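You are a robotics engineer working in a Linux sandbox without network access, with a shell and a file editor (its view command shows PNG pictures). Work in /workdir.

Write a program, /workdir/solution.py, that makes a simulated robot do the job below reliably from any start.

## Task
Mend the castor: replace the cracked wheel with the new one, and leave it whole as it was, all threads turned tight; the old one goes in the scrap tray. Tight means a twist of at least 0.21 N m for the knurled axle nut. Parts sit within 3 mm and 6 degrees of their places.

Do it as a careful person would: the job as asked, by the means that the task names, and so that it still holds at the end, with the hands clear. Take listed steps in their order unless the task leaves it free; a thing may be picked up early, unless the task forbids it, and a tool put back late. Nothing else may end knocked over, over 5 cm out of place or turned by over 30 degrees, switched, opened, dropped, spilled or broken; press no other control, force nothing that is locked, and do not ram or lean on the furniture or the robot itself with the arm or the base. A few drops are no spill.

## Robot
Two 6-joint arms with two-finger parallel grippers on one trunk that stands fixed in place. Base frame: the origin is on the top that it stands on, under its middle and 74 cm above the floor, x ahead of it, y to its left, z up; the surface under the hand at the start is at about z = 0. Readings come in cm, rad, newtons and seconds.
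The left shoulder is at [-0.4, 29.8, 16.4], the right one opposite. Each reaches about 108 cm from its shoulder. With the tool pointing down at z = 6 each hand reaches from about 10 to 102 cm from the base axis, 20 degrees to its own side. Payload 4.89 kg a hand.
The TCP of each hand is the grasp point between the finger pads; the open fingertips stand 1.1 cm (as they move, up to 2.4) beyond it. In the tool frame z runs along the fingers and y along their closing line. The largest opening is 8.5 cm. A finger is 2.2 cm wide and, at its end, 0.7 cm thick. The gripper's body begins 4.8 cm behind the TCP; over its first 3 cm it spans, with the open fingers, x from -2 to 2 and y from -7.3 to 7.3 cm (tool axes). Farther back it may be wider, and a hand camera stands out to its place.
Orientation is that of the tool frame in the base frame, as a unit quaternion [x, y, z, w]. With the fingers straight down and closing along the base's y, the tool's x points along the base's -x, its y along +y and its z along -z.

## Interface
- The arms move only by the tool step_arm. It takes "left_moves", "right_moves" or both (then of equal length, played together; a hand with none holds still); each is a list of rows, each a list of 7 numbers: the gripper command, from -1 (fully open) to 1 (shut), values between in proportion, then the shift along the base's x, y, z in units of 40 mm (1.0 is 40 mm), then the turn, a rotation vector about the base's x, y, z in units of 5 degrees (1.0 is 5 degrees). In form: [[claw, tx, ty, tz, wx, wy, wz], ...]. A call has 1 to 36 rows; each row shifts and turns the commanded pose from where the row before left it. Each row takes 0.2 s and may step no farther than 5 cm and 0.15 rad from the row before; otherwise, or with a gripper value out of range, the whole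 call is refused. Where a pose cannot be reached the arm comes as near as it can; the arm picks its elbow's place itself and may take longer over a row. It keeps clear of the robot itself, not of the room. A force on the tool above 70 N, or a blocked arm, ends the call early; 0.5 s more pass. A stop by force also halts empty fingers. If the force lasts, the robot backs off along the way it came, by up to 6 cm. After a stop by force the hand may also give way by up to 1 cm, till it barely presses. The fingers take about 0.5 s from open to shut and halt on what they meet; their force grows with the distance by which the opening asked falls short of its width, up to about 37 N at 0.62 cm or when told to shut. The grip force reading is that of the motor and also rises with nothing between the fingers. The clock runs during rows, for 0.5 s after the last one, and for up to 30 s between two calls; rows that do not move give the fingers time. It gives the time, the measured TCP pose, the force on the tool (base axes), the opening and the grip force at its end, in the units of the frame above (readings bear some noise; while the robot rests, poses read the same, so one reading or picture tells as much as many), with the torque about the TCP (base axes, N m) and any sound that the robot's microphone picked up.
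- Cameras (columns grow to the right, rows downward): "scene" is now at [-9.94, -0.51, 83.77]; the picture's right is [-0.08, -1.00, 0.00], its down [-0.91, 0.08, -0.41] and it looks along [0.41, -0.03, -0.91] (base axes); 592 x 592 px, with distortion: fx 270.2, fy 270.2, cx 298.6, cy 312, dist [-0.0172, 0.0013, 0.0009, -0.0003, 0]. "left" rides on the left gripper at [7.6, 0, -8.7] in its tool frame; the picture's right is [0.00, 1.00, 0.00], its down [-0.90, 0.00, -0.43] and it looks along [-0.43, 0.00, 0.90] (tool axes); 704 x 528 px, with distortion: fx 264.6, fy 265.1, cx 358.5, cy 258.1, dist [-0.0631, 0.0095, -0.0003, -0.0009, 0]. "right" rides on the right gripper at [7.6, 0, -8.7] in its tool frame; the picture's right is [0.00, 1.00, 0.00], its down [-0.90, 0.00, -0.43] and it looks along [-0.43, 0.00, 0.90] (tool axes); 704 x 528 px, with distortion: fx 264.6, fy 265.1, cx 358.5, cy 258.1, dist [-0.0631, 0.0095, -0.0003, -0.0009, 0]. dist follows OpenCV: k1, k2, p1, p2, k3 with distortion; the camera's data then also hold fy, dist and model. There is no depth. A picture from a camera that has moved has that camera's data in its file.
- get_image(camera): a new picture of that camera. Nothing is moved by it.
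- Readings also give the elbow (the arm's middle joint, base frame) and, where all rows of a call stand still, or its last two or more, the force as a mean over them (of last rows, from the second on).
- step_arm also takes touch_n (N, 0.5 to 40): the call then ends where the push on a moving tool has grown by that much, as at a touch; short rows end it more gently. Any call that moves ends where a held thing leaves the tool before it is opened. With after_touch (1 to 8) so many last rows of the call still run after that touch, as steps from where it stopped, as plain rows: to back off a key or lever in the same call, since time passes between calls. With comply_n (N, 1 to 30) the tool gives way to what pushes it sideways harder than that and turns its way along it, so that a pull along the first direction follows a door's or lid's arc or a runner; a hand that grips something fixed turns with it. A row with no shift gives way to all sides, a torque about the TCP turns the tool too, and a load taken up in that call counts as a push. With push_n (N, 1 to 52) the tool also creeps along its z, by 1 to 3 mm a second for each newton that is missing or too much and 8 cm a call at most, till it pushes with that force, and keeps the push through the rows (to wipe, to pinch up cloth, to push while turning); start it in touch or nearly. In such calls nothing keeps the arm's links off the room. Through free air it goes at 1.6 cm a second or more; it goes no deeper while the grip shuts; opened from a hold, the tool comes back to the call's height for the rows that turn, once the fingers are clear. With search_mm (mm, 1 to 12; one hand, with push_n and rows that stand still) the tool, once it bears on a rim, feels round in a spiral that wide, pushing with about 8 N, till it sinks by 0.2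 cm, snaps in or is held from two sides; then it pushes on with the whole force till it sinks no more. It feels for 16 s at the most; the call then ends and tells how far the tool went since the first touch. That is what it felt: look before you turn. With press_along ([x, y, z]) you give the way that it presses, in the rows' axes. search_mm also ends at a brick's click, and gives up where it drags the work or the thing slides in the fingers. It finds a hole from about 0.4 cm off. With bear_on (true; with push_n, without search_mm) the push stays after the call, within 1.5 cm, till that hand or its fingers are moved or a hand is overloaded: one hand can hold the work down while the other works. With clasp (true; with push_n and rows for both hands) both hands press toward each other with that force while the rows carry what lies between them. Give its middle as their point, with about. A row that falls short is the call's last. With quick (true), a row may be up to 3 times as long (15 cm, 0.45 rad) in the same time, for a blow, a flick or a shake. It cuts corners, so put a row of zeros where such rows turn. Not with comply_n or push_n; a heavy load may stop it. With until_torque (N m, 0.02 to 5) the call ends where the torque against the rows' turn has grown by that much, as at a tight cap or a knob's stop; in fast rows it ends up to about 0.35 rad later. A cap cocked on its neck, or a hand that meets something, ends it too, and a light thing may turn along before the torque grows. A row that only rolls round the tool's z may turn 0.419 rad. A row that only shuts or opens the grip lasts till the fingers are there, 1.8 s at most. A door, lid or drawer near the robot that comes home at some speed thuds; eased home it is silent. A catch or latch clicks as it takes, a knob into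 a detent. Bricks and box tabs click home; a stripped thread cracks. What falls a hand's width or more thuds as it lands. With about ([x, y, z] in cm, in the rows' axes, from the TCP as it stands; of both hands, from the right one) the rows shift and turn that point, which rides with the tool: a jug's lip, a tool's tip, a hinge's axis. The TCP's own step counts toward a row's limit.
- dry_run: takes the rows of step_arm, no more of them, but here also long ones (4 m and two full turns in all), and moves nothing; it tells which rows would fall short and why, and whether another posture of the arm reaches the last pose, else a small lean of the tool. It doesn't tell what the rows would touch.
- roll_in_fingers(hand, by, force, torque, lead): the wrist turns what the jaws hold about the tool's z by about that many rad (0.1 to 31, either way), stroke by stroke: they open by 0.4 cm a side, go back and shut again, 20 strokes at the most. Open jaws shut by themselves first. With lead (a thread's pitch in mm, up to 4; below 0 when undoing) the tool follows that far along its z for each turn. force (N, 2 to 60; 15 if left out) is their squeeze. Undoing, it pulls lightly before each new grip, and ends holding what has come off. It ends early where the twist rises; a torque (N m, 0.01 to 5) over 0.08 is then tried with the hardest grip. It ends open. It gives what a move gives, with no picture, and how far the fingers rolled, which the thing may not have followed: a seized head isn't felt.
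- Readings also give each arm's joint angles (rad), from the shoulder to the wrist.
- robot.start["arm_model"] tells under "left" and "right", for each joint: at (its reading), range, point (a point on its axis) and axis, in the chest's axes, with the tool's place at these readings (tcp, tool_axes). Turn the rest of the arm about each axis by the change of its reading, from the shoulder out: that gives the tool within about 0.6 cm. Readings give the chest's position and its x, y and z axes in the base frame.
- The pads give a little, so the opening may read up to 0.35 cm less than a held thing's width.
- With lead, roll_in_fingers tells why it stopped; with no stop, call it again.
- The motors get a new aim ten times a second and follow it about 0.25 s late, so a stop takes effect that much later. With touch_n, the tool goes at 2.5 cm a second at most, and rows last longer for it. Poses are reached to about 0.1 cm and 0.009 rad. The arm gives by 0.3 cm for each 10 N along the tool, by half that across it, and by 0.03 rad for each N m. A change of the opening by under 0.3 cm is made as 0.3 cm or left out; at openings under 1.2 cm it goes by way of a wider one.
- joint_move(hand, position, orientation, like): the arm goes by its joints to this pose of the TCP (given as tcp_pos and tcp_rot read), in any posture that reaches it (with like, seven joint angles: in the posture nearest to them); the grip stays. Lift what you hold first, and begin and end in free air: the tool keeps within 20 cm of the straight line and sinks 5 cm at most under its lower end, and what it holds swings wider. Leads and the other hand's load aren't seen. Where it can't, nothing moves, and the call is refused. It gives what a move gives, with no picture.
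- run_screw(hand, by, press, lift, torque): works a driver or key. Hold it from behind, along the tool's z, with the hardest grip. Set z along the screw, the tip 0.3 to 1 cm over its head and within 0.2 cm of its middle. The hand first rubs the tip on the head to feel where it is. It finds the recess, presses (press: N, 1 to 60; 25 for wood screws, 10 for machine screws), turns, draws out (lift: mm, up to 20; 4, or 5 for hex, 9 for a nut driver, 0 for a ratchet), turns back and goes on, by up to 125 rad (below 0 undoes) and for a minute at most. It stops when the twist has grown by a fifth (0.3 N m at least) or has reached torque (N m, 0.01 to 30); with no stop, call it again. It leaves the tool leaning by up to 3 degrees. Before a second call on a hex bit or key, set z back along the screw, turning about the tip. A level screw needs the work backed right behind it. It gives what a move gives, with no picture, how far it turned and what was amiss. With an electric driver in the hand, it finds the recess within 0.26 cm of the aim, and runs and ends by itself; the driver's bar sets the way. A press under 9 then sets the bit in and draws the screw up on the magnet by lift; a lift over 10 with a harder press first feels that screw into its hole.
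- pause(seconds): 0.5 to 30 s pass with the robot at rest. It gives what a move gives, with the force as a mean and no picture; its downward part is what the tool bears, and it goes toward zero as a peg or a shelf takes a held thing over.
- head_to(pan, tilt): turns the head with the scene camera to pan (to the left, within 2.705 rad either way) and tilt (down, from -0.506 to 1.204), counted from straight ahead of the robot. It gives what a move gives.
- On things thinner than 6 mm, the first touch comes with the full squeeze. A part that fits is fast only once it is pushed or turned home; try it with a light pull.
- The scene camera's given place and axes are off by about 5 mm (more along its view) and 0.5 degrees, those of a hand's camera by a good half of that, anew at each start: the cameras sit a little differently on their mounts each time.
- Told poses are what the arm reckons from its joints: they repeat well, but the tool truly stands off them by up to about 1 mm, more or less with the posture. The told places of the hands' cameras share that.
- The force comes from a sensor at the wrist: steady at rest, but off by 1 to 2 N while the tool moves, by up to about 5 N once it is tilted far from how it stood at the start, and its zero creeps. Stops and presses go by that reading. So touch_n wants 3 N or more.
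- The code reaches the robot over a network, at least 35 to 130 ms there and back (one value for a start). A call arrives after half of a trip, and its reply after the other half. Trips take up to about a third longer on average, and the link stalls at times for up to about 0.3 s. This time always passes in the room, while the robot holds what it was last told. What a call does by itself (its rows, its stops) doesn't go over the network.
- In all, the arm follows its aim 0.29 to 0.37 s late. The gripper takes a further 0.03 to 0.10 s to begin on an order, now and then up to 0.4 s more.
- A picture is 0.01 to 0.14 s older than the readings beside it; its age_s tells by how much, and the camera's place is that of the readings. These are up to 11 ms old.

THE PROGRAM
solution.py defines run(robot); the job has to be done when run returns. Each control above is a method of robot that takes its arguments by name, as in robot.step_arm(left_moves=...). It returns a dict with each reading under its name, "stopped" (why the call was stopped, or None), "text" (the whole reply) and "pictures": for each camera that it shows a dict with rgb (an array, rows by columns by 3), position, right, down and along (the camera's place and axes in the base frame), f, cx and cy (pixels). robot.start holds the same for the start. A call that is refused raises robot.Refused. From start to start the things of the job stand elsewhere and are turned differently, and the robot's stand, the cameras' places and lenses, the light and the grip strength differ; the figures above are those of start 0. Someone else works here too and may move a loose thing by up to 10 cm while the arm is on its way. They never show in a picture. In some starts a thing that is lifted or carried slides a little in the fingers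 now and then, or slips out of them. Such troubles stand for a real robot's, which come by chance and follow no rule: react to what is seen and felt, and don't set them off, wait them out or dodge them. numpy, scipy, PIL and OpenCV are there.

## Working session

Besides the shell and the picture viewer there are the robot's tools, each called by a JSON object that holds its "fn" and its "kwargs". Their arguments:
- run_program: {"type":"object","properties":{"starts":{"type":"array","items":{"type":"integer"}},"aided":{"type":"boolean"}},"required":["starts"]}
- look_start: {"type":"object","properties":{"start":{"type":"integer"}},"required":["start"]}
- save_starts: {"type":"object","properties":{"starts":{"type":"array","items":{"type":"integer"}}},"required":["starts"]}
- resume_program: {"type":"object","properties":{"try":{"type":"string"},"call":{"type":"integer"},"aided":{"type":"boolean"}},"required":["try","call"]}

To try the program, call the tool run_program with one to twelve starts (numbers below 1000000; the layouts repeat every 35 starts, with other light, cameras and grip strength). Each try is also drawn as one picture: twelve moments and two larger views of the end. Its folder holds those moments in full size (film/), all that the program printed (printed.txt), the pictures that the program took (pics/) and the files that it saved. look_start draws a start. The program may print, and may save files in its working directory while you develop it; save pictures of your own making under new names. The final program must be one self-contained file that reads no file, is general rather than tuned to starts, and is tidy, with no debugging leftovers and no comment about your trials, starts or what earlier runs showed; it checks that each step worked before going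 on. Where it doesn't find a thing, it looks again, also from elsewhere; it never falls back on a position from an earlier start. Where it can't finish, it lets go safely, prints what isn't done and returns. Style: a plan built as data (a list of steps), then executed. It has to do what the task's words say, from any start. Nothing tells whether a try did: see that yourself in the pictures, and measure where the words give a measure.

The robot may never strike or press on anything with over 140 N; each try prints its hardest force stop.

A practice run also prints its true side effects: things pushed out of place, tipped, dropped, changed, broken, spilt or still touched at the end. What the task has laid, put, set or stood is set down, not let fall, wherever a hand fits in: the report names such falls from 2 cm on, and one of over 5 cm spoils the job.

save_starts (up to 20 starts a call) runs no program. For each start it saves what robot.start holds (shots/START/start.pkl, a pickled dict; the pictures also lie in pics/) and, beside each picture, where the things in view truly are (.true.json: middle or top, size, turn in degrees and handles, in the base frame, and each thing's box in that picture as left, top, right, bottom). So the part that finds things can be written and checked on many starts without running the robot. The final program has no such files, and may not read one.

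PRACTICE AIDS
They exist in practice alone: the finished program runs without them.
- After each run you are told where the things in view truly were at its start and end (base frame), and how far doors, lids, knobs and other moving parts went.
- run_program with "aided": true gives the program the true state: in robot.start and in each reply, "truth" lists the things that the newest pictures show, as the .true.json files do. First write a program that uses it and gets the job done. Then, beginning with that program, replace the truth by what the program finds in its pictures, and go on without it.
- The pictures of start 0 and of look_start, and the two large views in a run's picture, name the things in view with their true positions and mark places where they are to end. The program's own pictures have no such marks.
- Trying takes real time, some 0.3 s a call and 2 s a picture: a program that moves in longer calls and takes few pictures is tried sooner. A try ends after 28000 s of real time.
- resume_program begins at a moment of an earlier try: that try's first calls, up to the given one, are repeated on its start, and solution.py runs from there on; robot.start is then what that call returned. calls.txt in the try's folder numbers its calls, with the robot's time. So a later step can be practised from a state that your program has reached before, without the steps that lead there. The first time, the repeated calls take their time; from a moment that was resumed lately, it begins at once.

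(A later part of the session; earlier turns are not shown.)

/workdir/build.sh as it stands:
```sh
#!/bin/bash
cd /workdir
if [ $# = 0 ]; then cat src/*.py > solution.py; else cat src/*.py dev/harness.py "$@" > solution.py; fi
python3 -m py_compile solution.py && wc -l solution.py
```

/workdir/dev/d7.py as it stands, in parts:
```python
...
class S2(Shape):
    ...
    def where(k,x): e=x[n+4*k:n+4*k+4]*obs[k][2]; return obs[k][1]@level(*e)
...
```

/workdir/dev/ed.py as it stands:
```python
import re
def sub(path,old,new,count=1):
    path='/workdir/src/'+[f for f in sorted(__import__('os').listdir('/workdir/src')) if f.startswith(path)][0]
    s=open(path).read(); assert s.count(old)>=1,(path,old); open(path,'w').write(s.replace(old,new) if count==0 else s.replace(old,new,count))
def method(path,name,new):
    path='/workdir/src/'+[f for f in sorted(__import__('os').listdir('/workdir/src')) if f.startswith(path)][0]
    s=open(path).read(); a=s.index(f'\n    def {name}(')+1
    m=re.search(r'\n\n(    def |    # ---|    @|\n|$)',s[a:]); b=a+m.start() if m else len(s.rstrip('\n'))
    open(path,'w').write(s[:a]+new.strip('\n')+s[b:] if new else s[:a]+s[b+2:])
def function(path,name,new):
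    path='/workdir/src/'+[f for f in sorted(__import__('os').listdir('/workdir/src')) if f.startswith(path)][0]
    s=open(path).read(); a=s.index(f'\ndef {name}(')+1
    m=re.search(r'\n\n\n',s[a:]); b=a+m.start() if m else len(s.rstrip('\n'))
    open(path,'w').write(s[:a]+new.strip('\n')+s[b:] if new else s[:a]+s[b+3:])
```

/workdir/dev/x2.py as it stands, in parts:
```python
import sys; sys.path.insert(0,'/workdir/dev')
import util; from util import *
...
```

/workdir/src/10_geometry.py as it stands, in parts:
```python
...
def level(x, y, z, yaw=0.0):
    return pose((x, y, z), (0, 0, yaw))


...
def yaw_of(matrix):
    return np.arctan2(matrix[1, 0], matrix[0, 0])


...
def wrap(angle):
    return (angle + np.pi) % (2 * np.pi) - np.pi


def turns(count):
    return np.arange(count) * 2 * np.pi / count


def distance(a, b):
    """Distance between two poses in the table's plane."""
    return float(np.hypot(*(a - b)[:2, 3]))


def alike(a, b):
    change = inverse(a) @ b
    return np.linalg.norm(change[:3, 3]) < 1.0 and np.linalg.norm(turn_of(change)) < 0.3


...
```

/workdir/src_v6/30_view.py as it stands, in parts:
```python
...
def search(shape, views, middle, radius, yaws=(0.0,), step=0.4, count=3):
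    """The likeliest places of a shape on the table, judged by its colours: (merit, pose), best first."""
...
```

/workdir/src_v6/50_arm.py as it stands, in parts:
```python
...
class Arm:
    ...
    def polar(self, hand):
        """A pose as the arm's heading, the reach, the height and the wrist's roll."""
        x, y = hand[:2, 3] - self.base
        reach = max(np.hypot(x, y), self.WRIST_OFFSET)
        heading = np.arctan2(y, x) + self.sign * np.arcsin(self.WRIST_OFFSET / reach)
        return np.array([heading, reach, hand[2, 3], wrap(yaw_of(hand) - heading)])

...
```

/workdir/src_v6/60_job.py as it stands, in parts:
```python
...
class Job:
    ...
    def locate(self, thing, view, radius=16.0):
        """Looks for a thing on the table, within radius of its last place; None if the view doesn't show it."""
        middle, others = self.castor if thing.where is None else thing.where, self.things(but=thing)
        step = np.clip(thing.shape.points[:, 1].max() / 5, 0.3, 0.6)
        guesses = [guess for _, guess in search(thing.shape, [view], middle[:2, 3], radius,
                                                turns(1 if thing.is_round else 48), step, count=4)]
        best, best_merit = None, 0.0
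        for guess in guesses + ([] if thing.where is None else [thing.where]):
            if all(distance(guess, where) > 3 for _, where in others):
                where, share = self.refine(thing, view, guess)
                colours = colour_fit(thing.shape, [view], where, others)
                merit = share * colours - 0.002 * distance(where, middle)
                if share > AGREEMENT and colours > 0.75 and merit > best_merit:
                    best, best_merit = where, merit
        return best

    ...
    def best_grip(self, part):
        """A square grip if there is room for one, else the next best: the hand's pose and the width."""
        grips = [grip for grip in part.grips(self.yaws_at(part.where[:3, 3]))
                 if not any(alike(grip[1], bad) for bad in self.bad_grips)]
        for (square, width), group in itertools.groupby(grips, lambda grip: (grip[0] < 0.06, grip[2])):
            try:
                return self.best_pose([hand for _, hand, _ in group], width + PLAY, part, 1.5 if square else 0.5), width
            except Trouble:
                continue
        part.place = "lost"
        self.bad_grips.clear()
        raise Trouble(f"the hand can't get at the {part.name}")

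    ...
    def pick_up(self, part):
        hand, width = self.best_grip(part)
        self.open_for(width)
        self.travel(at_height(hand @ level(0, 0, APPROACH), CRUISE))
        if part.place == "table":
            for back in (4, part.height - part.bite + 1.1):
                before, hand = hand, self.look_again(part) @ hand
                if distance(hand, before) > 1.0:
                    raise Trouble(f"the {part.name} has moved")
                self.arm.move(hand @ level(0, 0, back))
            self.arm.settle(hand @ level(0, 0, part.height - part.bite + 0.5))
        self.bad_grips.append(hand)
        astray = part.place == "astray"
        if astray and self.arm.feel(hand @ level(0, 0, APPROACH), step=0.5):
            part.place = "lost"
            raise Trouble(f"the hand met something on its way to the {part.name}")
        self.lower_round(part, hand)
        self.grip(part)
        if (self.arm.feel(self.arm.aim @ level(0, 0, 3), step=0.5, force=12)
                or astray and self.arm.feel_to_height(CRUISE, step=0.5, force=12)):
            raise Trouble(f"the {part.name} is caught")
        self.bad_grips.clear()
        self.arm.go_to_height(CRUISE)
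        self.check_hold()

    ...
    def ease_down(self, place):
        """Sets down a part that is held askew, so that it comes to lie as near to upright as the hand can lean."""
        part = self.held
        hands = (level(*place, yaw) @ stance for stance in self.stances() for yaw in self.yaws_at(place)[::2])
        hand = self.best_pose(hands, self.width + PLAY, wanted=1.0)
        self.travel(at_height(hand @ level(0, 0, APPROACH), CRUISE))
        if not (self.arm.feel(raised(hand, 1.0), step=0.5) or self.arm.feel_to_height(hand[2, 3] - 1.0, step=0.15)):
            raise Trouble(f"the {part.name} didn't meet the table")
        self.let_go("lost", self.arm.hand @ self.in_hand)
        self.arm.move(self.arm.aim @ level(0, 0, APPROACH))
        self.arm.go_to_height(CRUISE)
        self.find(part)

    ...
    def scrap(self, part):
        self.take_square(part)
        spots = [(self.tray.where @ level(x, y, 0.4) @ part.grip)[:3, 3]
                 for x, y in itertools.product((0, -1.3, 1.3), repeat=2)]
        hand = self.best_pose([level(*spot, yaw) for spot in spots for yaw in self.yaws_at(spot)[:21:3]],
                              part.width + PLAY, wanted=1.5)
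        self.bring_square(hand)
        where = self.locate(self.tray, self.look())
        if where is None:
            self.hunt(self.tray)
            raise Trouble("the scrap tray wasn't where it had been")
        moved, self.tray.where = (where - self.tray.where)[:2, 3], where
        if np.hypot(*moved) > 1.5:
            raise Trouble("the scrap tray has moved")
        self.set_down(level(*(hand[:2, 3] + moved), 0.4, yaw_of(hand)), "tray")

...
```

{"fn": "run_program", "kwargs": {"starts": [101,102,121], "aided": true}}

```text
start 101: the program ran to its end; ended at 784 s after 553 calls; force stops 0; side effects: none; picture: runs/032_start101/film.png
truly, at the start (base frame, cm): new wheel middle [46.5, -20.7, 1.4], turned -176.0 degrees; brake block middle [29.1, -14.7, 6.0], turned -45.0 degrees; outer wheel middle [28.3, -15.6, 7.7], turned -45.0 degrees; thread guard middle [28.3, -15.6, 8.8], turned -45.0 degrees; fork plate middle [31.0, -12.8, 10.2], turned -45.0 degrees; knurled axle nut middle [28.3, -15.6, 11.4], turned -45.0 degrees; cracked wheel middle [28.3, -15.6, 4.3], turned -45.0 degrees; scrap tray top [8.1, 13.1, 0.4], turned -45.0 degrees; leaflet middle [48.8, 6.0, 13.3], turned -45.0 degrees
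truly, at the end (base frame, cm): new wheel middle [28.3, -15.6, 4.3], turned -176.0 degrees; outer wheel middle [28.3, -15.5, 7.7], turned 7.0 degrees; thread guard middle [28.3, -15.6, 8.8], turned -1.0 degrees; fork plate middle [31.0, -12.8, 10.2], turned -45.0 degrees; knurled axle nut middle [28.3, -15.6, 11.4], turned -176.0 degrees; cracked wheel middle [8.3, 13.2, 1.8], turned -50.0 degrees; scrap tray top [8.1, 13.1, 0.4], turned -45.0 degrees; leaflet middle [48.8, 6.0, 13.3], turned -45.0 degrees
The castor is mended.

start 102: the program ran to its end; ended at 803 s after 549 calls; force stops 0; side effects: none; picture: runs/032_start102/film.png
truly, at the start (base frame, cm): new wheel middle [43.4, -25.0, 1.4], turned -158.0 degrees; brake block middle [29.1, -14.7, 6.0], turned -45.0 degrees; outer wheel middle [28.3, -15.6, 7.7], turned -45.0 degrees; thread guard middle [28.3, -15.6, 8.8], turned -45.0 degrees; fork plate middle [31.0, -12.8, 10.2], turned -45.0 degrees; thick washer middle [28.3, -15.6, 10.4], turned -45.0 degrees; knurled axle nut middle [28.3, -15.6, 11.4], turned -45.0 degrees; cracked wheel middle [28.3, -15.6, 4.3], turned -45.0 degrees; scrap tray top [8.1, 13.1, 0.4], turned -45.0 degrees; leaflet middle [52.5, 2.0, 13.3], turned -51.0 degrees
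truly, at the end (base frame, cm): new wheel middle [28.3, -15.6, 4.3], turned -152.0 degrees; outer wheel middle [28.3, -15.6, 7.7], turned -4.0 degrees; thread guard middle [28.3, -15.6, 8.8], turned -41.0 degrees; fork plate middle [31.0, -12.9, 10.2], turned -45.0 degrees; thick washer middle [28.3, -15.6, 10.4], turned 93.0 degrees; knurled axle nut middle [28.3, -15.6, 11.4], turned -133.0 degrees; cracked wheel middle [8.2, 13.2, 1.8], turned -85.0 degrees; scrap tray top [8.1, 13.1, 0.4], turned -45.0 degrees; leaflet middle [52.5, 2.0, 13.3], turned -51.0 degrees
The castor is mended.

start 121: the program ran to its end; ended at 798 s after 557 calls; force stops 0; side effects: none; picture: runs/032_start121/film.png
truly, at the start (base frame, cm): new wheel middle [45.0, -25.6, 1.4], turned 71.0 degrees; outer wheel middle [24.7, -12.0, 7.7], turned -45.0 degrees; thread guard middle [24.7, -12.0, 8.8], turned -45.0 degrees; fork plate middle [27.5, -9.3, 10.2], turned -45.0 degrees; thick washer middle [24.7, -12.0, 10.4], turned -45.0 degrees; knurled axle nut middle [24.7, -12.0, 11.4], turned -45.0 degrees; cracked wheel middle [24.7, -12.0, 4.3], turned -45.0 degrees; scrap tray top [4.6, 16.6, 0.4], turned -45.0 degrees; leaflet middle [41.4, 9.0, 13.3], turned -33.0 degrees
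truly, at the end (base frame, cm): new wheel middle [24.7, -12.0, 4.3], turned 66.0 degrees; outer wheel middle [24.8, -12.0, 7.7], turned -5.0 degrees; thread guard middle [24.8, -12.0, 8.8], turned 5.0 degrees; fork plate middle [27.5, -9.3, 10.2], turned -45.0 degrees; thick washer middle [24.7, -12.0, 10.4], turned 90.0 degrees; knurled axle nut middle [24.7, -12.0, 11.4], turned -128.0 degrees; cracked wheel middle [4.8, 16.8, 1.8], turned -46.0 degrees; scrap tray top [4.6, 16.6, 0.4], turned -45.0 degrees; leaflet middle [41.4, 9.0, 13.3], turned -33.0 degrees
The castor is mended.
```

```bash
cd /workdir && grep -nE "STATE|GRIP|LETGO" runs/032_start101/log.txt | cut -c1-170; sed -n '/STEP 13/,/STEP 14/p' runs/032_start101/log.txt | cut -c1-170 | head -70
```

```text
1:STATE STEP 0 find the castor after call 0
6:STATE STEP 1 park the other arm after call 5
8:STATE STEP 2 find the new wheel and the scrap tray after call 6
28:STATE STEP 3 measure the castor after call 10
38:STATE STEP 4 take off the nut after call 22
52:     LETGO slant [ 0.002 -0.002  0.   ] part tilt 0.00 lowest 10.72
61:     LETGO slant [ 0.002  0.002 -0.   ] part tilt 0.00 lowest 10.87
70:     LETGO slant [ 0.002 -0.002  0.   ] part tilt 0.00 lowest 10.94
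79:     LETGO slant [ 0.002  0.002 -0.   ] part tilt 0.00 lowest 11.03
88:     LETGO slant [ 0.002  0.002 -0.   ] part tilt 0.00 lowest 11.17
97:     LETGO slant [ 0.004  0.    -0.   ] part tilt 0.00 lowest 11.23
106:     LETGO slant [ 0.    -0.002  0.   ] part tilt 0.00 lowest 11.37
131:     LETGO slant [ 0.001  0.002 -0.   ] part tilt 0.00 lowest 0.01
136:STATE STEP 5 take off the washer after call 107
162:     LETGO slant [ 0.006 -0.002  0.   ] part tilt 0.01 lowest 0.00
167:STATE STEP 6 take off the fork plate after call 132
193:     LETGO slant [-0.003  0.003  0.   ] part tilt 0.00 lowest -0.00
198:STATE STEP 7 take off the thread guard after call 157
224:     LETGO slant [ 0.002 -0.001  0.   ] part tilt 0.00 lowest 0.01
229:STATE STEP 8 take off the outer wheel after call 182
255:     LETGO slant [ 0.002 -0.001  0.   ] part tilt 0.00 lowest 0.03
260:STATE STEP 9 take off the brake block after call 207
286:     LETGO slant [ 0.    -0.004  0.   ] part tilt 0.00 lowest 0.04
291:STATE STEP 10 put the cracked wheel in the scrap tray after call 232
328:     LETGO slant [-0.002  0.005  0.   ] part tilt 0.00 lowest 0.40
333:STATE STEP 11 fit the new wheel after call 257
334:     GRIP [ 46.841 -20.492   4.368] yaw 0.79 slant [ 0.  0. -0.] width 3.78 0.2s
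383:     LETGO slant [ 0.002 -0.001  0.   ] part tilt 0.00 lowest 2.83
390:STATE STEP 12 fit the brake block after call 290
391:     GRIP [ 15.113 -13.904   2.685] yaw 0.79 slant [0. 0. 0.] width 4.2 0.1s
446:     LETGO slant [-0.001 -0.002 -0.   ] part tilt 0.00 lowest 4.95
453:STATE STEP 13 fit the outer wheel after call 325
454:     GRIP [ 55.023 -34.001   4.368] yaw 0.69 slant [0. 0. 0.] width 3.78 0.2s
504:     LETGO slant [-0.001  0.003  0.   ] part tilt 0.00 lowest 6.25
511:STATE STEP 14 fit the thread guard after call 357
512:     GRIP [ 40.979 -42.067   2.293] yaw 0.81 slant [0. 0. 0.] width 4.76 0.2s
566:     LETGO slant [ 0. -0. -0.] part tilt 0.01 lowest 8.21
573:STATE STEP 15 fit the fork plate after call 389
574:     GRIP [21.025  1.938  2.475] yaw 0.79 slant [0. 0. 0.] width 3.6 0.1s
626:     LETGO slant [ 0. -0. -0.] part tilt 0.00 lowest 9.39
633:STATE STEP 16 fit the washer after call 421
634:     GRIP [ 43.096 -31.934   2.427] yaw 0.71 slant [0. 0. 0.] width 2.65 0.2s
689:     LETGO slant [ 0.002 -0.001  0.   ] part tilt 0.00 lowest 10.09
696:STATE STEP 17 screw on the nut after call 454
697:     GRIP [ 35.026 -34.003   2.626] yaw 0.81 slant [0. 0. 0.] width 2.96 0.2s
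757:     LETGO slant [-0.001 -0.002 -0.   ] part tilt 0.00 lowest 11.26
764:     LETGO slant [ 0.006 -0.001  0.   ] part tilt 0.01 lowest 11.26
771:     LETGO slant [ 0. -0. -0.] part tilt 0.00 lowest 11.14
778:     LETGO slant [ 0.006 -0.001  0.   ] part tilt 0.01 lowest 11.02
780:STATE STEP 18 tighten the nut after call 507
795:     LETGO slant [-0.002  0.001  0.   ] part tilt 0.00 lowest 10.94
803:     LETGO slant [ 0.005  0.002 -0.   ] part tilt 0.01 lowest 10.83
811:     LETGO slant [-0.  0. -0.] part tilt 0.00 lowest 10.72
817:     LETGO slant [ 0.002  0.001 -0.   ] part tilt 0.00 lowest 10.70
826:     LETGO slant [ 0. -0. -0.] part tilt 0.00 lowest 10.72
833:STATE STEP 19 lift the hand clear after call 552
STATE STEP 13 fit the outer wheel after call 325
     GRIP [ 55.023 -34.001   4.368] yaw 0.69 slant [0. 0. 0.] width 3.78 0.2s
  #327 t454 r2  [25.7, -18.07, 18.0] y0.797 t0.002 F [-1.3, 0.3, 0.0] Tz 0.0 o 5.11  
  #328 t457 r10  [55.1, -34.04, 18.02] y0.688 t0.003 F [-1.5, 0.4, 0.4] Tz 0.0 o 5.11  
  #330 image right (shot 47)
     search [(0.91, [55.0, -34.0]), (0.43, [39.4, -44.2]), (0.39, [59.2, -18.4]), (0.37, [70.6, -32.8])]
     align [ 55.007 -34.026   0.   ] yaw -0.000 tilt 0.000 agree 0.70 change [-0.016 -0.025  0.   ] [ 0.  0. -0.]
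     colours 1.00
     align [ 58.384 -18.028   0.   ] yaw 0.000 tilt 0.000 agree 0.03 change [-0.839  0.373  0.   ] [0. 0. 0.]
     colours 0.43
     align [ 70.824 -32.917   0.   ] yaw -0.000 tilt 0.000 agree 0.02 change [ 0.201 -0.117  0.   ] [ 0.  0. -0.]
     colours 0.00
     align [ 55.007 -34.025   0.   ] yaw 0.788 tilt 0.000 agree 0.70 change [-0.028 -0.005  0.   ] [ 0.  0. -0.]
     colours 1.00
  #331 t460 r6  [55.07, -33.97, 8.3] y-0.096 t0.003 F [-1.3, 0.2, 0.5] Tz 0.03 o 5.11  
  #333 image right (shot 48)
     search [(0.83, [55.6, -34.0]), (0.41, [39.4, -41.8]), (0.39, [39.4, -31.6]), (0.38, [65.2, -25.0])]
     align [ 55.003 -34.018   0.   ] yaw -0.000 tilt 0.000 agree 0.64 change [-0.604  0.008  0.   ] [ 0.  0. -0.]
     colours 1.00
     align [ 39.515 -31.775   0.   ] yaw -0.000 tilt 0.000 agree 0.09 change [ 0.108 -0.149  0.   ] [ 0.  0. -0.]
     colours 0.63
     align [ 65.368 -25.158   0.   ] yaw -0.000 tilt 0.000 agree 0.03 change [ 0.161 -0.132  0.   ] [ 0.  0. -0.]
     colours 0.84
     align [ 55.003 -34.018   0.   ] yaw -0.000 tilt 0.000 agree 0.64 change [-0.004  0.008  0.   ] [ 0.  0. -0.]
     colours 1.00
  #334 t463 r1  [55.1, -33.98, 6.05] y-0.092 t0.003 F [-1.7, 0.1, 0.8] Tz 0.03 o 5.11  
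  #335 t463 r1  [55.09, -33.95, 6.37] y-0.092 t0.003 F [-1.3, -0.2, 0.3] Tz 0.01 o 5.11  
  #336 t464 r1  [55.08, -33.97, 6.06] y-0.092 t0.003 F [-1.4, 0.1, 0.7] Tz 0.02 o 5.11  
  #337 t465 r1  [55.09, -33.95, 5.74] y-0.092 t0.003 F [-1.8, 0.2, 0.4] Tz 0.03 o 5.11  
  #338 t466 r1  [55.0, -33.96, 5.56] y-0.102 t0.003 F [-1.5, 0.2, 0.7] Tz 0.03 o 5.11  
  #339 t467 r4 {'touch_n': 4.0} [54.99, -33.95, 4.32] y-0.102 t0.003 F [-1.6, -0.4, 0.6] Tz 0.03 o 5.11  
  #340 t469 r2  [54.99, -33.95, 4.33] y-0.102 t0.003 F [-1.5, -0.4, 1.0] Tz 0.03 o 3.67  
  #341 t471 r7 {'touch_n': 12} [55.02, -33.99, 7.33] y-0.102 t0.003 F [-1.5, 0.0, -0.5] Tz 0.0 o 3.67  
  #342 t472 r3  [55.0, -33.96, 18.01] y-0.102 t0.004 F [-1.7, 0.2, -1.1] Tz 0.0 o 3.67  
  #344 image right (shot 49)
     align [ 55.048 -33.959  13.64 ] yaw -0.102 tilt 0.002 agree 0.57 change [ 0.018  0.071 -0.   ] [-0. -0. -0.]
     align [ 55.077 -33.962  13.604] yaw -0.102 tilt 0.005 agree 0.60 change [ 0.046  0.072 -0.036] [ 0.001 -0.005  0.   ]
     in hand [0.038 0.014 0.038] [-0.    -0.002 -0.   ]
     TRUTH outer wheel [55.1, -34.0, 15.0] yaw -45.0 tilt 0 [13.6, 16.5]
  #345 t476 r10  [28.18, -15.59, 17.93] y0.780 t0.002 F [-0.9, 0.1, -0.2] Tz 0.02 o 3.67  
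  #347 image right (shot 50)
     align [ 28.253 -15.578  13.6  ] yaw 0.778 tilt 0.001 agree 0.68 change [ 0.001 -0.01  -0.   ] [0. 0. 0.]
     align [ 28.268 -15.557  13.559] yaw 0.778 tilt 0.004 agree 0.67 change [ 0.026 -0.006 -0.04 ] [ 0.002 -0.003  0.   ]
     in hand [0.039 0.004 0.038] [ 0.    -0.002  0.   ]
     TRUTH outer wheel [28.3, -15.6, 15.0] yaw 6.0 tilt 0 [13.6, 16.4]
  #348 t478 r1  [28.26, -15.61, 17.36] y0.778 t0.002 F [-1.2, 0.1, -0.4] Tz 0.02 o 3.67  
  #349 t479 r1  [28.25, -15.59, 17.08] y0.778 t0.002 F [-0.9, 0.5, -0.8] Tz 0.03 o 3.67  
  #350 t480 r1  [28.25, -15.62, 16.72] y0.778 t0.002 F [-1.1, 0.3, -0.3] Tz 0.03 o 3.67  
  #351 t481 r1  [28.13, -15.57, 16.51] y0.788 t0.002 F [-1.2, -0.2, -0.4] Tz 0.02 o 3.67  
  #352 t482 r1  [28.13, -15.58, 16.51] y0.788 t0.002 F [-1.3, 0.2, -0.4] Tz 0.02 o 3.67  
  #353 t489 r33 {'touch_n': 6} [28.2, -15.56, 10.58] y0.788 t0.003 F [-1.8, -0.2, 0.9] Tz 0.02 o 3.65 the force on the tool changed by as much 
     LETGO slant [-0.001  0.003  0.   ] part tilt 0.00 lowest 6.25
  #354 t490 r2  [28.2, -15.56, 10.57] y0.788 t0.003 F [-1.7, -0.3, 0.4] Tz 0.03 o 5.09  
  #355 t491 r2  [28.17, -15.55, 17.98] y0.788 t0.002 F [-1.1, 0.2, -0.2] Tz 0.01 o 5.09  
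  #357 image right (shot 51)
     align [ 28.218 -15.508   6.267] yaw 0.788 tilt 0.000 agree 0.72 change [0.02  0.041 0.007] [ 0.  0. -0.]
     colours 1.00
     TRUTH outer wheel [28.3, -15.5, 7.7] yaw 7.0 tilt 0 [6.2, 9.1]
STATE STEP 14 fit the thread guard after call 357
```

```bash
cd /workdir && cat > dev/x1.py <<'EOF'
import sys; sys.path.insert(0,'/workdir/dev')
from ed import *
sub('60','''        guesses = [guess for _, guess in search(thing.shape, [view], middle[:2, 3], radius,
                                                turns(1 if thing.is_round else 48), step, count=4)]
''','''        yaws = yaw_of(middle) + turns(1 if thing.is_round else 48)
        guesses = [guess for _, guess in search(thing.shape, [view], middle[:2, 3], radius, yaws, step, count=4)]
''')
method('60','yaws_at','''
    def yaws_at(self, place, count):
        """Yaws all round, as far as the wrist turns at this place; the nearest to the castor's first."""
        yaws = [yaw_of(self.castor) + turn for turn in sorted(wrap(turns(count)), key=abs)]
        return [yaw for yaw in yaws if abs(self.arm.polar(level(*place, yaw))[3]) < Arm.ROLL_LIMIT]
''')
sub('60','self.yaws_at(part.where[:3, 3]))','self.yaws_at(part.where[:3, 3], 32))')
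sub('60','self.yaws_at(place)[::2]','self.yaws_at(place, 16)')
sub('60','self.yaws_at(spot)[:21:3]','self.yaws_at(spot, 12)')
sub('60','''                if distance(hand, before) > 1.0:
''','''                if not alike(hand, before):
''')
EOF
python3 dev/x1.py && ./build.sh dev/none.py && grep -n "yaws_at" src/*.py
```

```text
1785 solution.py
src/60_job.py:207:    def yaws_at(self, place, count):
src/60_job.py:367:        grips = [grip for grip in part.grips(self.yaws_at(part.where[:3, 3], 32))
src/60_job.py:467:        hands = (level(*place, yaw) @ stance for stance in self.stances() for yaw in self.yaws_at(place, 16))
src/60_job.py:537:        hand = self.best_pose([level(*spot, yaw) for spot in spots for yaw in self.yaws_at(spot, 12)],
```

{"fn": "run_program", "kwargs": {"starts": [103,104,105,106,107,108,109,110,111,112], "aided": true}}

```text
start 103: the program ran to its end; ended at 904 s after 494 calls; force stops 0; side effects: none; picture: runs/033_start103/film.png
truly, at the start (base frame, cm): new wheel middle [40.6, -30.9, 1.4], turned 101.0 degrees; brake block middle [29.1, -14.7, 6.0], turned -45.0 degrees; outer wheel middle [28.3, -15.6, 7.7], turned -45.0 degrees; thread guard middle [28.3, -15.6, 8.8], turned -45.0 degrees; fork plate middle [31.0, -12.8, 10.2], turned -45.0 degrees; thick washer middle [28.3, -15.6, 10.4], turned -45.0 degrees; knurled axle nut middle [28.3, -15.6, 11.4], turned -45.0 degrees; cracked wheel middle [28.3, -15.6, 4.3], turned -45.0 degrees; scrap tray top [8.1, 13.1, 0.4], turned -45.0 degrees; leaflet middle [52.0, 4.3, 13.3], turned -43.0 degrees
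truly, at the end (base frame, cm): new wheel middle [28.3, -15.5, 4.3], turned 101.0 degrees; brake block middle [23.7, -5.6, 1.0], turned -45.0 degrees; thread guard middle [43.0, -43.9, 0.5], turned -45.0 degrees; fork plate middle [56.7, -30.3, 0.8], turned -45.0 degrees; thick washer middle [24.2, 0.9, 0.3], turned 44.0 degrees; knurled axle nut middle [47.0, -22.1, 0.8], turned 41.0 degrees; cracked wheel middle [8.3, 13.3, 1.8], turned -75.0 degrees; scrap tray top [8.1, 13.1, 0.4], turned -45.0 degrees; scrap tray middle [8.1, 13.1, 2.0], turned -45.0 degrees; leaflet middle [52.0, 4.3, 13.3], turned -43.0 degrees
Trouble in the step 'take off the washer': stopped in row 3 (right hand): the held thing left the tool; the commanded pose is now 
inspect washer table [24.2  0.9  0.2] 0 true ([24.2, 0.9, 0.3], 0)
inspect fork plate table [ 56.7 -30.3   0.7] 0 true ([56.7, -30.3, 0.8], 0)
Trouble in the step 'fit the brake block': the brake block isn't where it was
inspect brake block table [23.7 -5.6  1. ] 0 true ([23.7, -5.6, 1.0], 0)
Trouble in the step 'fit the brake block': the fingers met something above the brake block
inspect brake block table [23.7 -5.7  1. ] 0 true ([23.7, -5.6, 1.0], 0)
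Trouble in the step 'fit the brake block': the hand can't get at the brake block
inspect brake block astray [23.7 -5.6  1. ] 180 true ([23.7, -5.6, 1.0], 0)
Trouble in the step 'fit the brake block': the hand can't get at the brake block
inspect brake block astray [23.7 -5.6  1. ] 180 true ([23.7, -5.6, 1.0], 0)
Trouble in the step 'fit the brake block': the hand can't get at the brake block
inspect brake block table [23.7 -5.7  1. ] 0 true ([23.7, -5.6, 1.0], 0)
Trouble in the step 'fit the brake block': the fingers met something above the brake block
inspect brake block astray [23.7 -5.6  1. ] 180 true ([23.7, -5.6, 1.0], 0)
Trouble in the step 'fit the brake block': the hand can't get at the brake block
inspect brake block astray [23.7 -5.6  1. ] 180 true ([23.7, -5.6, 1.0], 0)
Trouble in the step 'fit the brake block': the hand can't get at the brake block
inspect brake block table [23.7 -5.7  1. ] 0 true ([23.7, -5.6, 1.0], 0)
Trouble in the step 'fit the brake block': the fingers met something above the brake block
inspect brake block astray [23.7 -5.6  1. ] 180 true ([23.7, -5.6, 1.0], 0)
Trouble in the step 'fit the brake block': the hand can't get at the brake block
Not done: fit the brake block; fit the outer wheel; fit the thread guard; fit the fork plate; fit the washer; screw on the nut; ti

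start 104: the program ran to its end; ended at 907 s after 583 calls; force stops 0; side effects: none; picture: runs/033_start104/film.png
truly, at the start (base frame, cm): new wheel middle [31.2, -31.5, 1.4], turned 56.0 degrees; brake block middle [29.1, -14.7, 6.0], turned -45.0 degrees; outer wheel middle [28.3, -15.6, 7.7], turned -45.0 degrees; thread guard middle [28.3, -15.6, 8.8], turned -45.0 degrees; fork plate middle [31.0, -12.8, 10.2], turned -45.0 degrees; thick washer middle [28.3, -15.6, 10.4], turned -45.0 degrees; knurled axle nut middle [28.3, -15.6, 11.4], turned -45.0 degrees; cracked wheel middle [28.3, -15.6, 4.3], turned -45.0 degrees; scrap tray top [8.1, 13.1, 0.4], turned -45.0 degrees; leaflet middle [57.7, -0.8, 13.3], turned -41.0 degrees
truly, at the end (base frame, cm): new wheel middle [28.3, -15.6, 4.3], turned 56.0 degrees; brake block middle [29.1, -14.7, 6.0], turned -45.0 degrees; outer wheel middle [28.3, -15.6, 7.7], turned -45.0 degrees; thread guard middle [28.3, -15.5, 8.8], turned -45.0 degrees; fork plate middle [31.0, -12.8, 10.2], turned -45.0 degrees; knurled axle nut middle [28.3, -15.6, 11.4], turned -174.0 degrees; cracked wheel middle [8.3, 13.3, 1.8], turned -75.0 degrees; scrap tray top [8.1, 13.1, 0.4], turned -45.0 degrees; leaflet middle [57.7, -0.8, 13.3], turned -41.0 degrees
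Trouble in the step 'fit the washer': the jaws didn't shut on the washer
inspect washer table [22.4 -4.2  0.2] 0 true ([22.4, -4.3, 0.3], 0)
The castor is mended.

start 105: the program ran to its end; ended at 844 s after 558 calls; force stops 0; side effects: none; picture: runs/033_start105/film.png
truly, at the start (base frame, cm): new wheel middle [55.9, -29.0, 1.4], turned -50.0 degrees; brake block middle [29.1, -14.7, 6.0], turned -45.0 degrees; outer wheel middle [28.3, -15.6, 7.7], turned -45.0 degrees; thread guard middle [28.3, -15.6, 8.8], turned -45.0 degrees; fork plate middle [31.0, -12.8, 10.2], turned -45.0 degrees; thick washer middle [28.3, -15.6, 10.4], turned -45.0 degrees; knurled axle nut middle [28.3, -15.6, 11.4], turned -45.0 degrees; cracked wheel middle [28.3, -15.6, 4.3], turned -45.0 degrees; scrap tray top [8.1, 13.1, 0.4], turned -45.0 degrees; leaflet middle [50.8, 2.6, 13.3], turned -48.0 degrees
truly, at the end (base frame, cm): new wheel middle [28.3, -15.6, 4.3], turned -50.0 degrees; brake block middle [29.1, -14.7, 6.0], turned -45.0 degrees; outer wheel middle [28.3, -15.5, 7.7], turned -45.0 degrees; thread guard middle [28.3, -15.6, 8.8], turned -45.0 degrees; fork plate middle [31.0, -12.9, 10.2], turned -45.0 degrees; knurled axle nut middle [28.3, -15.6, 11.4], turned 175.0 degrees; cracked wheel middle [8.3, 12.9, 1.8], turned 45.0 degrees; scrap tray top [8.1, 13.1, 0.4], turned -45.0 degrees; leaflet middle [50.8, 2.6, 13.3], turned -48.0 degrees
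The castor is mended.

start 106: the program ran to its end; ended at 808 s after 581 calls; force stops 0; side effects: none; picture: runs/033_start106/film.png
truly, at the start (base frame, cm): new wheel middle [61.9, -32.1, 1.4], turned -77.0 degrees; brake block middle [29.1, -14.7, 6.0], turned -45.0 degrees; outer wheel middle [28.3, -15.6, 7.7], turned -45.0 degrees; thread guard middle [28.3, -15.6, 8.8], turned -45.0 degrees; fork plate middle [31.0, -12.8, 10.2], turned -45.0 degrees; knurled axle nut middle [28.3, -15.6, 11.4], turned -45.0 degrees; cracked wheel middle [28.3, -15.6, 4.3], turned -45.0 degrees; scrap tray top [8.1, 13.1, 0.4], turned -45.0 degrees; leaflet middle [52.7, 2.7, 13.3], turned -49.0 degrees
truly, at the end (base frame, cm): new wheel middle [28.3, -15.6, 4.3], turned -78.0 degrees; outer wheel middle [28.3, -15.5, 7.7], turned -45.0 degrees; thread guard middle [28.3, -15.6, 8.8], turned -45.0 degrees; fork plate middle [31.0, -12.9, 10.2], turned -45.0 degrees; knurled axle nut middle [28.3, -15.6, 11.4], turned -174.0 degrees; cracked wheel middle [8.4, 13.2, 1.8], turned -36.0 degrees; scrap tray top [8.1, 13.1, 0.4], turned -45.0 degrees; leaflet middle [52.7, 2.7, 13.3], turned -49.0 degrees
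Trouble in the step 'take off the washer': stopped in row 12 (right hand): the held thing left the tool; the commanded pose is now
inspect washer table [ 34.3 -32.1   0.2] 0 true ([34.2, -32.5, 1.3], 154)
The castor is mended.

start 107: the program ran to its end; ended at 815 s after 556 calls; force stops 0; side effects: none; picture: runs/033_start107/film.png
truly, at the start (base frame, cm): new wheel middle [48.7, -30.1, 1.4], turned -4.0 degrees; brake block middle [29.1, -14.7, 6.0], turned -45.0 degrees; outer wheel middle [28.3, -15.6, 7.7], turned -45.0 degrees; thread guard middle [28.3, -15.6, 8.8], turned -45.0 degrees; fork plate middle [31.0, -12.8, 10.2], turned -45.0 degrees; thick washer middle [28.3, -15.6, 10.4], turned -45.0 degrees; knurled axle nut middle [28.3, -15.6, 11.4], turned -45.0 degrees; cracked wheel middle [28.3, -15.6, 4.3], turned -45.0 degrees; scrap tray top [8.1, 13.1, 0.4], turned -45.0 degrees; leaflet middle [56.2, -1.6, 13.3], turned -42.0 degrees
truly, at the end (base frame, cm): new wheel middle [28.3, -15.5, 4.3], turned -4.0 degrees; brake block middle [29.1, -14.8, 6.0], turned -44.0 degrees; outer wheel middle [28.3, -15.6, 7.7], turned -44.0 degrees; thread guard middle [28.3, -15.5, 8.8], turned -44.0 degrees; fork plate middle [31.0, -12.9, 10.2], turned -45.0 degrees; thick washer middle [28.3, -15.5, 10.4], turned 45.0 degrees; knurled axle nut middle [28.3, -15.6, 11.4], turned -172.0 degrees; cracked wheel middle [8.3, 13.0, 1.8], turned 45.0 degrees; scrap tray top [8.1, 13.1, 0.4], turned -45.0 degrees; leaflet middle [56.2, -1.6, 13.3], turned -42.0 degrees
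The castor is mended.

start 108: the program ran to its end; ended at 775 s after 552 calls; force stops 0; side effects: none; picture: runs/033_start108/film.png
truly, at the start (base frame, cm): new wheel middle [44.2, -13.0, 1.4], turned -147.0 degrees; brake block middle [29.1, -14.7, 6.0], turned -45.0 degrees; outer wheel middle [28.3, -15.6, 7.7], turned -45.0 degrees; thread guard middle [28.3, -15.6, 8.8], turned -45.0 degrees; fork plate middle [31.0, -12.8, 10.2], turned -45.0 degrees; knurled axle nut middle [28.3, -15.6, 11.4], turned -45.0 degrees; cracked wheel middle [28.3, -15.6, 4.3], turned -45.0 degrees; scrap tray top [8.1, 13.1, 0.4], turned -45.0 degrees; leaflet middle [50.5, 8.3, 13.3], turned -44.0 degrees
truly, at the end (base frame, cm): new wheel middle [28.3, -15.6, 4.3], turned -91.0 degrees; outer wheel middle [28.3, -15.6, 7.7], turned -45.0 degrees; thread guard middle [28.3, -15.6, 8.8], turned -45.0 degrees; fork plate middle [31.0, -12.8, 10.2], turned -45.0 degrees; knurled axle nut middle [28.3, -15.6, 11.4], turned -172.0 degrees; cracked wheel middle [8.1, 13.2, 1.8], turned 45.0 degrees; scrap tray top [8.1, 13.1, 0.4], turned -45.0 degrees; leaflet middle [50.5, 8.3, 13.3], turned -44.0 degrees
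The castor is mended.

start 109: the program ran to its end; ended at 812 s after 552 calls; force stops 0; side effects: none; picture: runs/033_start109/film.png
truly, at the start (base frame, cm): new wheel middle [42.9, -27.9, 1.4], turned 2.0 degrees; brake block middle [29.1, -14.7, 6.0], turned -45.0 degrees; outer wheel middle [28.3, -15.6, 7.7], turned -45.0 degrees; thread guard middle [28.3, -15.6, 8.8], turned -45.0 degrees; fork plate middle [31.0, -12.8, 10.2], turned -45.0 degrees; knurled axle nut middle [28.3, -15.6, 11.4], turned -45.0 degrees; cracked wheel middle [28.3, -15.6, 4.3], turned -45.0 degrees; scrap tray top [8.1, 13.1, 0.4], turned -45.0 degrees; leaflet middle [50.1, 8.3, 13.3], turned -46.0 degrees
truly, at the end (base frame, cm): new wheel middle [28.3, -15.6, 4.3], turned 2.0 degrees; brake block middle [29.1, -14.7, 6.0], turned -46.0 degrees; outer wheel middle [28.3, -15.6, 7.7], turned -44.0 degrees; thread guard middle [28.3, -15.5, 8.8], turned -45.0 degrees; fork plate middle [31.0, -12.8, 10.2], turned -45.0 degrees; knurled axle nut middle [28.3, -15.6, 11.4], turned -176.0 degrees; cracked wheel middle [8.2, 13.3, 1.8], turned -75.0 degrees; scrap tray top [8.1, 13.1, 0.4], turned -45.0 degrees; leaflet middle [50.1, 8.3, 13.3], turned -46.0 degrees
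The castor is mended.

start 110: the program ran to its end; ended at 883 s after 573 calls; force stops 0; side effects: none; picture: runs/033_start110/film.png
truly, at the start (base frame, cm): new wheel middle [35.8, -27.1, 1.4], turned -167.0 degrees; brake block middle [29.1, -14.7, 6.0], turned -45.0 degrees; outer wheel middle [28.3, -15.6, 7.7], turned -45.0 degrees; thread guard middle [28.3, -15.6, 8.8], turned -45.0 degrees; fork plate middle [31.0, -12.8, 10.2], turned -45.0 degrees; thick washer middle [28.3, -15.6, 10.4], turned -45.0 degrees; knurled axle nut middle [28.3, -15.6, 11.4], turned -45.0 degrees; cracked wheel middle [28.3, -15.6, 4.3], turned -45.0 degrees; scrap tray top [8.1, 13.1, 0.4], turned -45.0 degrees; leaflet middle [50.0, 4.9, 13.3], turned -50.0 degrees
truly, at the end (base frame, cm): new wheel middle [28.3, -15.6, 4.3], turned -168.0 degrees; outer wheel middle [28.3, -15.6, 7.7], turned -45.0 degrees; thread guard middle [28.3, -15.6, 8.8], turned -52.0 degrees; fork plate middle [31.0, -12.8, 10.2], turned -45.0 degrees; thick washer middle [28.3, -15.5, 10.4], turned 45.0 degrees; knurled axle nut middle [28.3, -15.6, 11.4], turned -173.0 degrees; cracked wheel middle [8.2, 13.0, 1.8], turned 42.0 degrees; scrap tray top [8.1, 13.1, 0.4], turned -45.0 degrees; leaflet middle [50.0, 4.9, 13.3], turned -50.0 degrees
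Trouble in the step 'fit the new wheel': the jaws didn't shut on the new wheel
inspect new wheel astray [ 41.9 -25.4   1.4] 0 true ([41.9, -25.4, 1.4], 0)
The castor is mended.

start 111: the program ran to its end; ended at 827 s after 551 calls; force stops 0; side effects: none; picture: runs/033_start111/film.png
truly, at the start (base frame, cm): new wheel middle [37.9, -40.5, 1.4], turned 106.0 degrees; outer wheel middle [28.3, -15.6, 7.7], turned -45.0 degrees; thread guard middle [28.3, -15.6, 8.8], turned -45.0 degrees; fork plate middle [31.0, -12.8, 10.2], turned -45.0 degrees; knurled axle nut middle [28.3, -15.6, 11.4], turned -45.0 degrees; cracked wheel middle [28.3, -15.6, 4.3], turned -45.0 degrees; scrap tray top [8.1, 13.1, 0.4], turned -45.0 degrees; leaflet middle [53.8, -1.8, 13.3], turned -56.0 degrees
truly, at the end (base frame, cm): new wheel middle [28.3, -15.5, 4.3], turned 106.0 degrees; outer wheel middle [28.3, -15.6, 7.7], turned -45.0 degrees; thread guard middle [28.3, -15.6, 8.8], turned -45.0 degrees; fork plate middle [31.1, -12.8, 10.2], turned -45.0 degrees; knurled axle nut middle [28.3, -15.6, 11.4], turned -174.0 degrees; cracked wheel middle [8.3, 13.2, 1.8], turned -45.0 degrees; scrap tray top [8.1, 13.1, 0.4], turned -45.0 degrees; leaflet middle [53.8, -1.8, 13.3], turned -56.0 degrees
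The castor is mended.

start 112: the program ran to its end; ended at 774 s after 350 calls; force stops 0; side effects: none; picture: runs/033_start112/film.png
truly, at the start (base frame, cm): new wheel middle [17.4, 4.3, 1.4], turned 24.0 degrees; brake block middle [27.7, 13.3, 6.0], turned -135.0 degrees; outer wheel middle [26.9, 14.1, 7.7], turned -135.0 degrees; thread guard middle [26.9, 14.1, 8.8], turned -135.0 degrees; fork plate middle [29.6, 11.4, 10.2], turned -135.0 degrees; thick washer middle [26.9, 14.1, 10.4], turned -135.0 degrees; knurled axle nut middle [26.9, 14.1, 11.4], turned -135.0 degrees; cracked wheel middle [26.9, 14.1, 4.3], turned -135.0 degrees; scrap tray top [55.5, 34.3, 0.4], turned -135.0 degrees; leaflet middle [52.8, -3.7, 13.3], turned -138.0 degrees; scrap tray middle [55.5, 34.3, 2.0], turned -135.0 degrees
truly, at the end (base frame, cm): new wheel middle [18.5, 3.4, 1.4], turned 24.0 degrees; brake block middle [27.7, 13.3, 6.0], turned -135.0 degrees; outer wheel middle [26.9, 14.1, 7.7], turned -135.0 degrees; thread guard middle [26.9, 14.1, 8.8], turned -135.0 degrees; fork plate middle [29.6, 11.4, 10.2], turned -135.0 degrees; thick washer middle [1.8, 15.9, 0.3], turned -164.0 degrees; knurled axle nut middle [43.1, 24.0, 0.8], turned -80.0 degrees; cracked wheel middle [26.9, 14.1, 4.3], turned -135.0 degrees; scrap tray top [55.5, 34.3, 0.4], turned -135.0 degrees; leaflet middle [52.8, -3.7, 13.3], turned -138.0 degrees
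Trouble in the step 'take off the washer': stopped in row 1 (left hand): the held thing left the tool; the commanded pose is now t
inspect washer lost [26.8 14.1 15.8] 0 true ([1.8, 15.9, 0.3], 0)
inspect washer astray [17.3  4.3  2.5] 5 true ([1.8, 15.9, 0.3], 0)
Trouble in the step 'take off the washer': the jaws didn't shut on the washer
inspect washer astray [18.   3.9  2.5] 0 true ([1.8, 15.9, 0.3], 0)
Trouble in the step 'take off the washer': the jaws didn't shut on the washer
inspect washer astray [17.9  4.   2.5] 0 true ([1.8, 15.9, 0.3], 0)
Trouble in the step 'take off the washer': the jaws didn't shut on the washer
inspect washer astray [18.   4.   2.6] 0 true ([1.8, 15.9, 0.3], 0)
Trouble in the step 'take off the washer': the jaws didn't shut on the washer
inspect washer astray [31.2  8.6  3.8] 90 true ([1.8, 15.9, 0.3], 0)
Trouble in the step 'take off the washer': the hand can't get at the washer
inspect washer lost [31.2  8.6  3.8] 90 true ([1.8, 15.9, 0.3], 0)
inspect washer astray [18.6  3.4  2.6] 0 true ([1.8, 15.9, 0.3], 0)
Trouble in the step 'take off the washer': the jaws didn't shut on the washer
inspect washer astray [18.6  3.3  2.6] 0 true ([1.8, 15.9, 0.3], 0)
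Trouble in the step 'take off the washer': the fingers met something above the washer
inspect washer astray [18.5  3.4  2.6] 0 true ([1.8, 15.9, 0.3], 0)
Trouble in the step 'take off the washer': the jaws didn't shut on the washer
inspect washer astray [18.5  3.3  2.6] 0 true ([1.8, 15.9, 0.3], 0)
Trouble in the step 'take off the washer': the jaws didn't shut on the washer
Not done: take off the washer; take off the fork plate; take off the thread guard; take off the outer wheel; take off the brake bl
```

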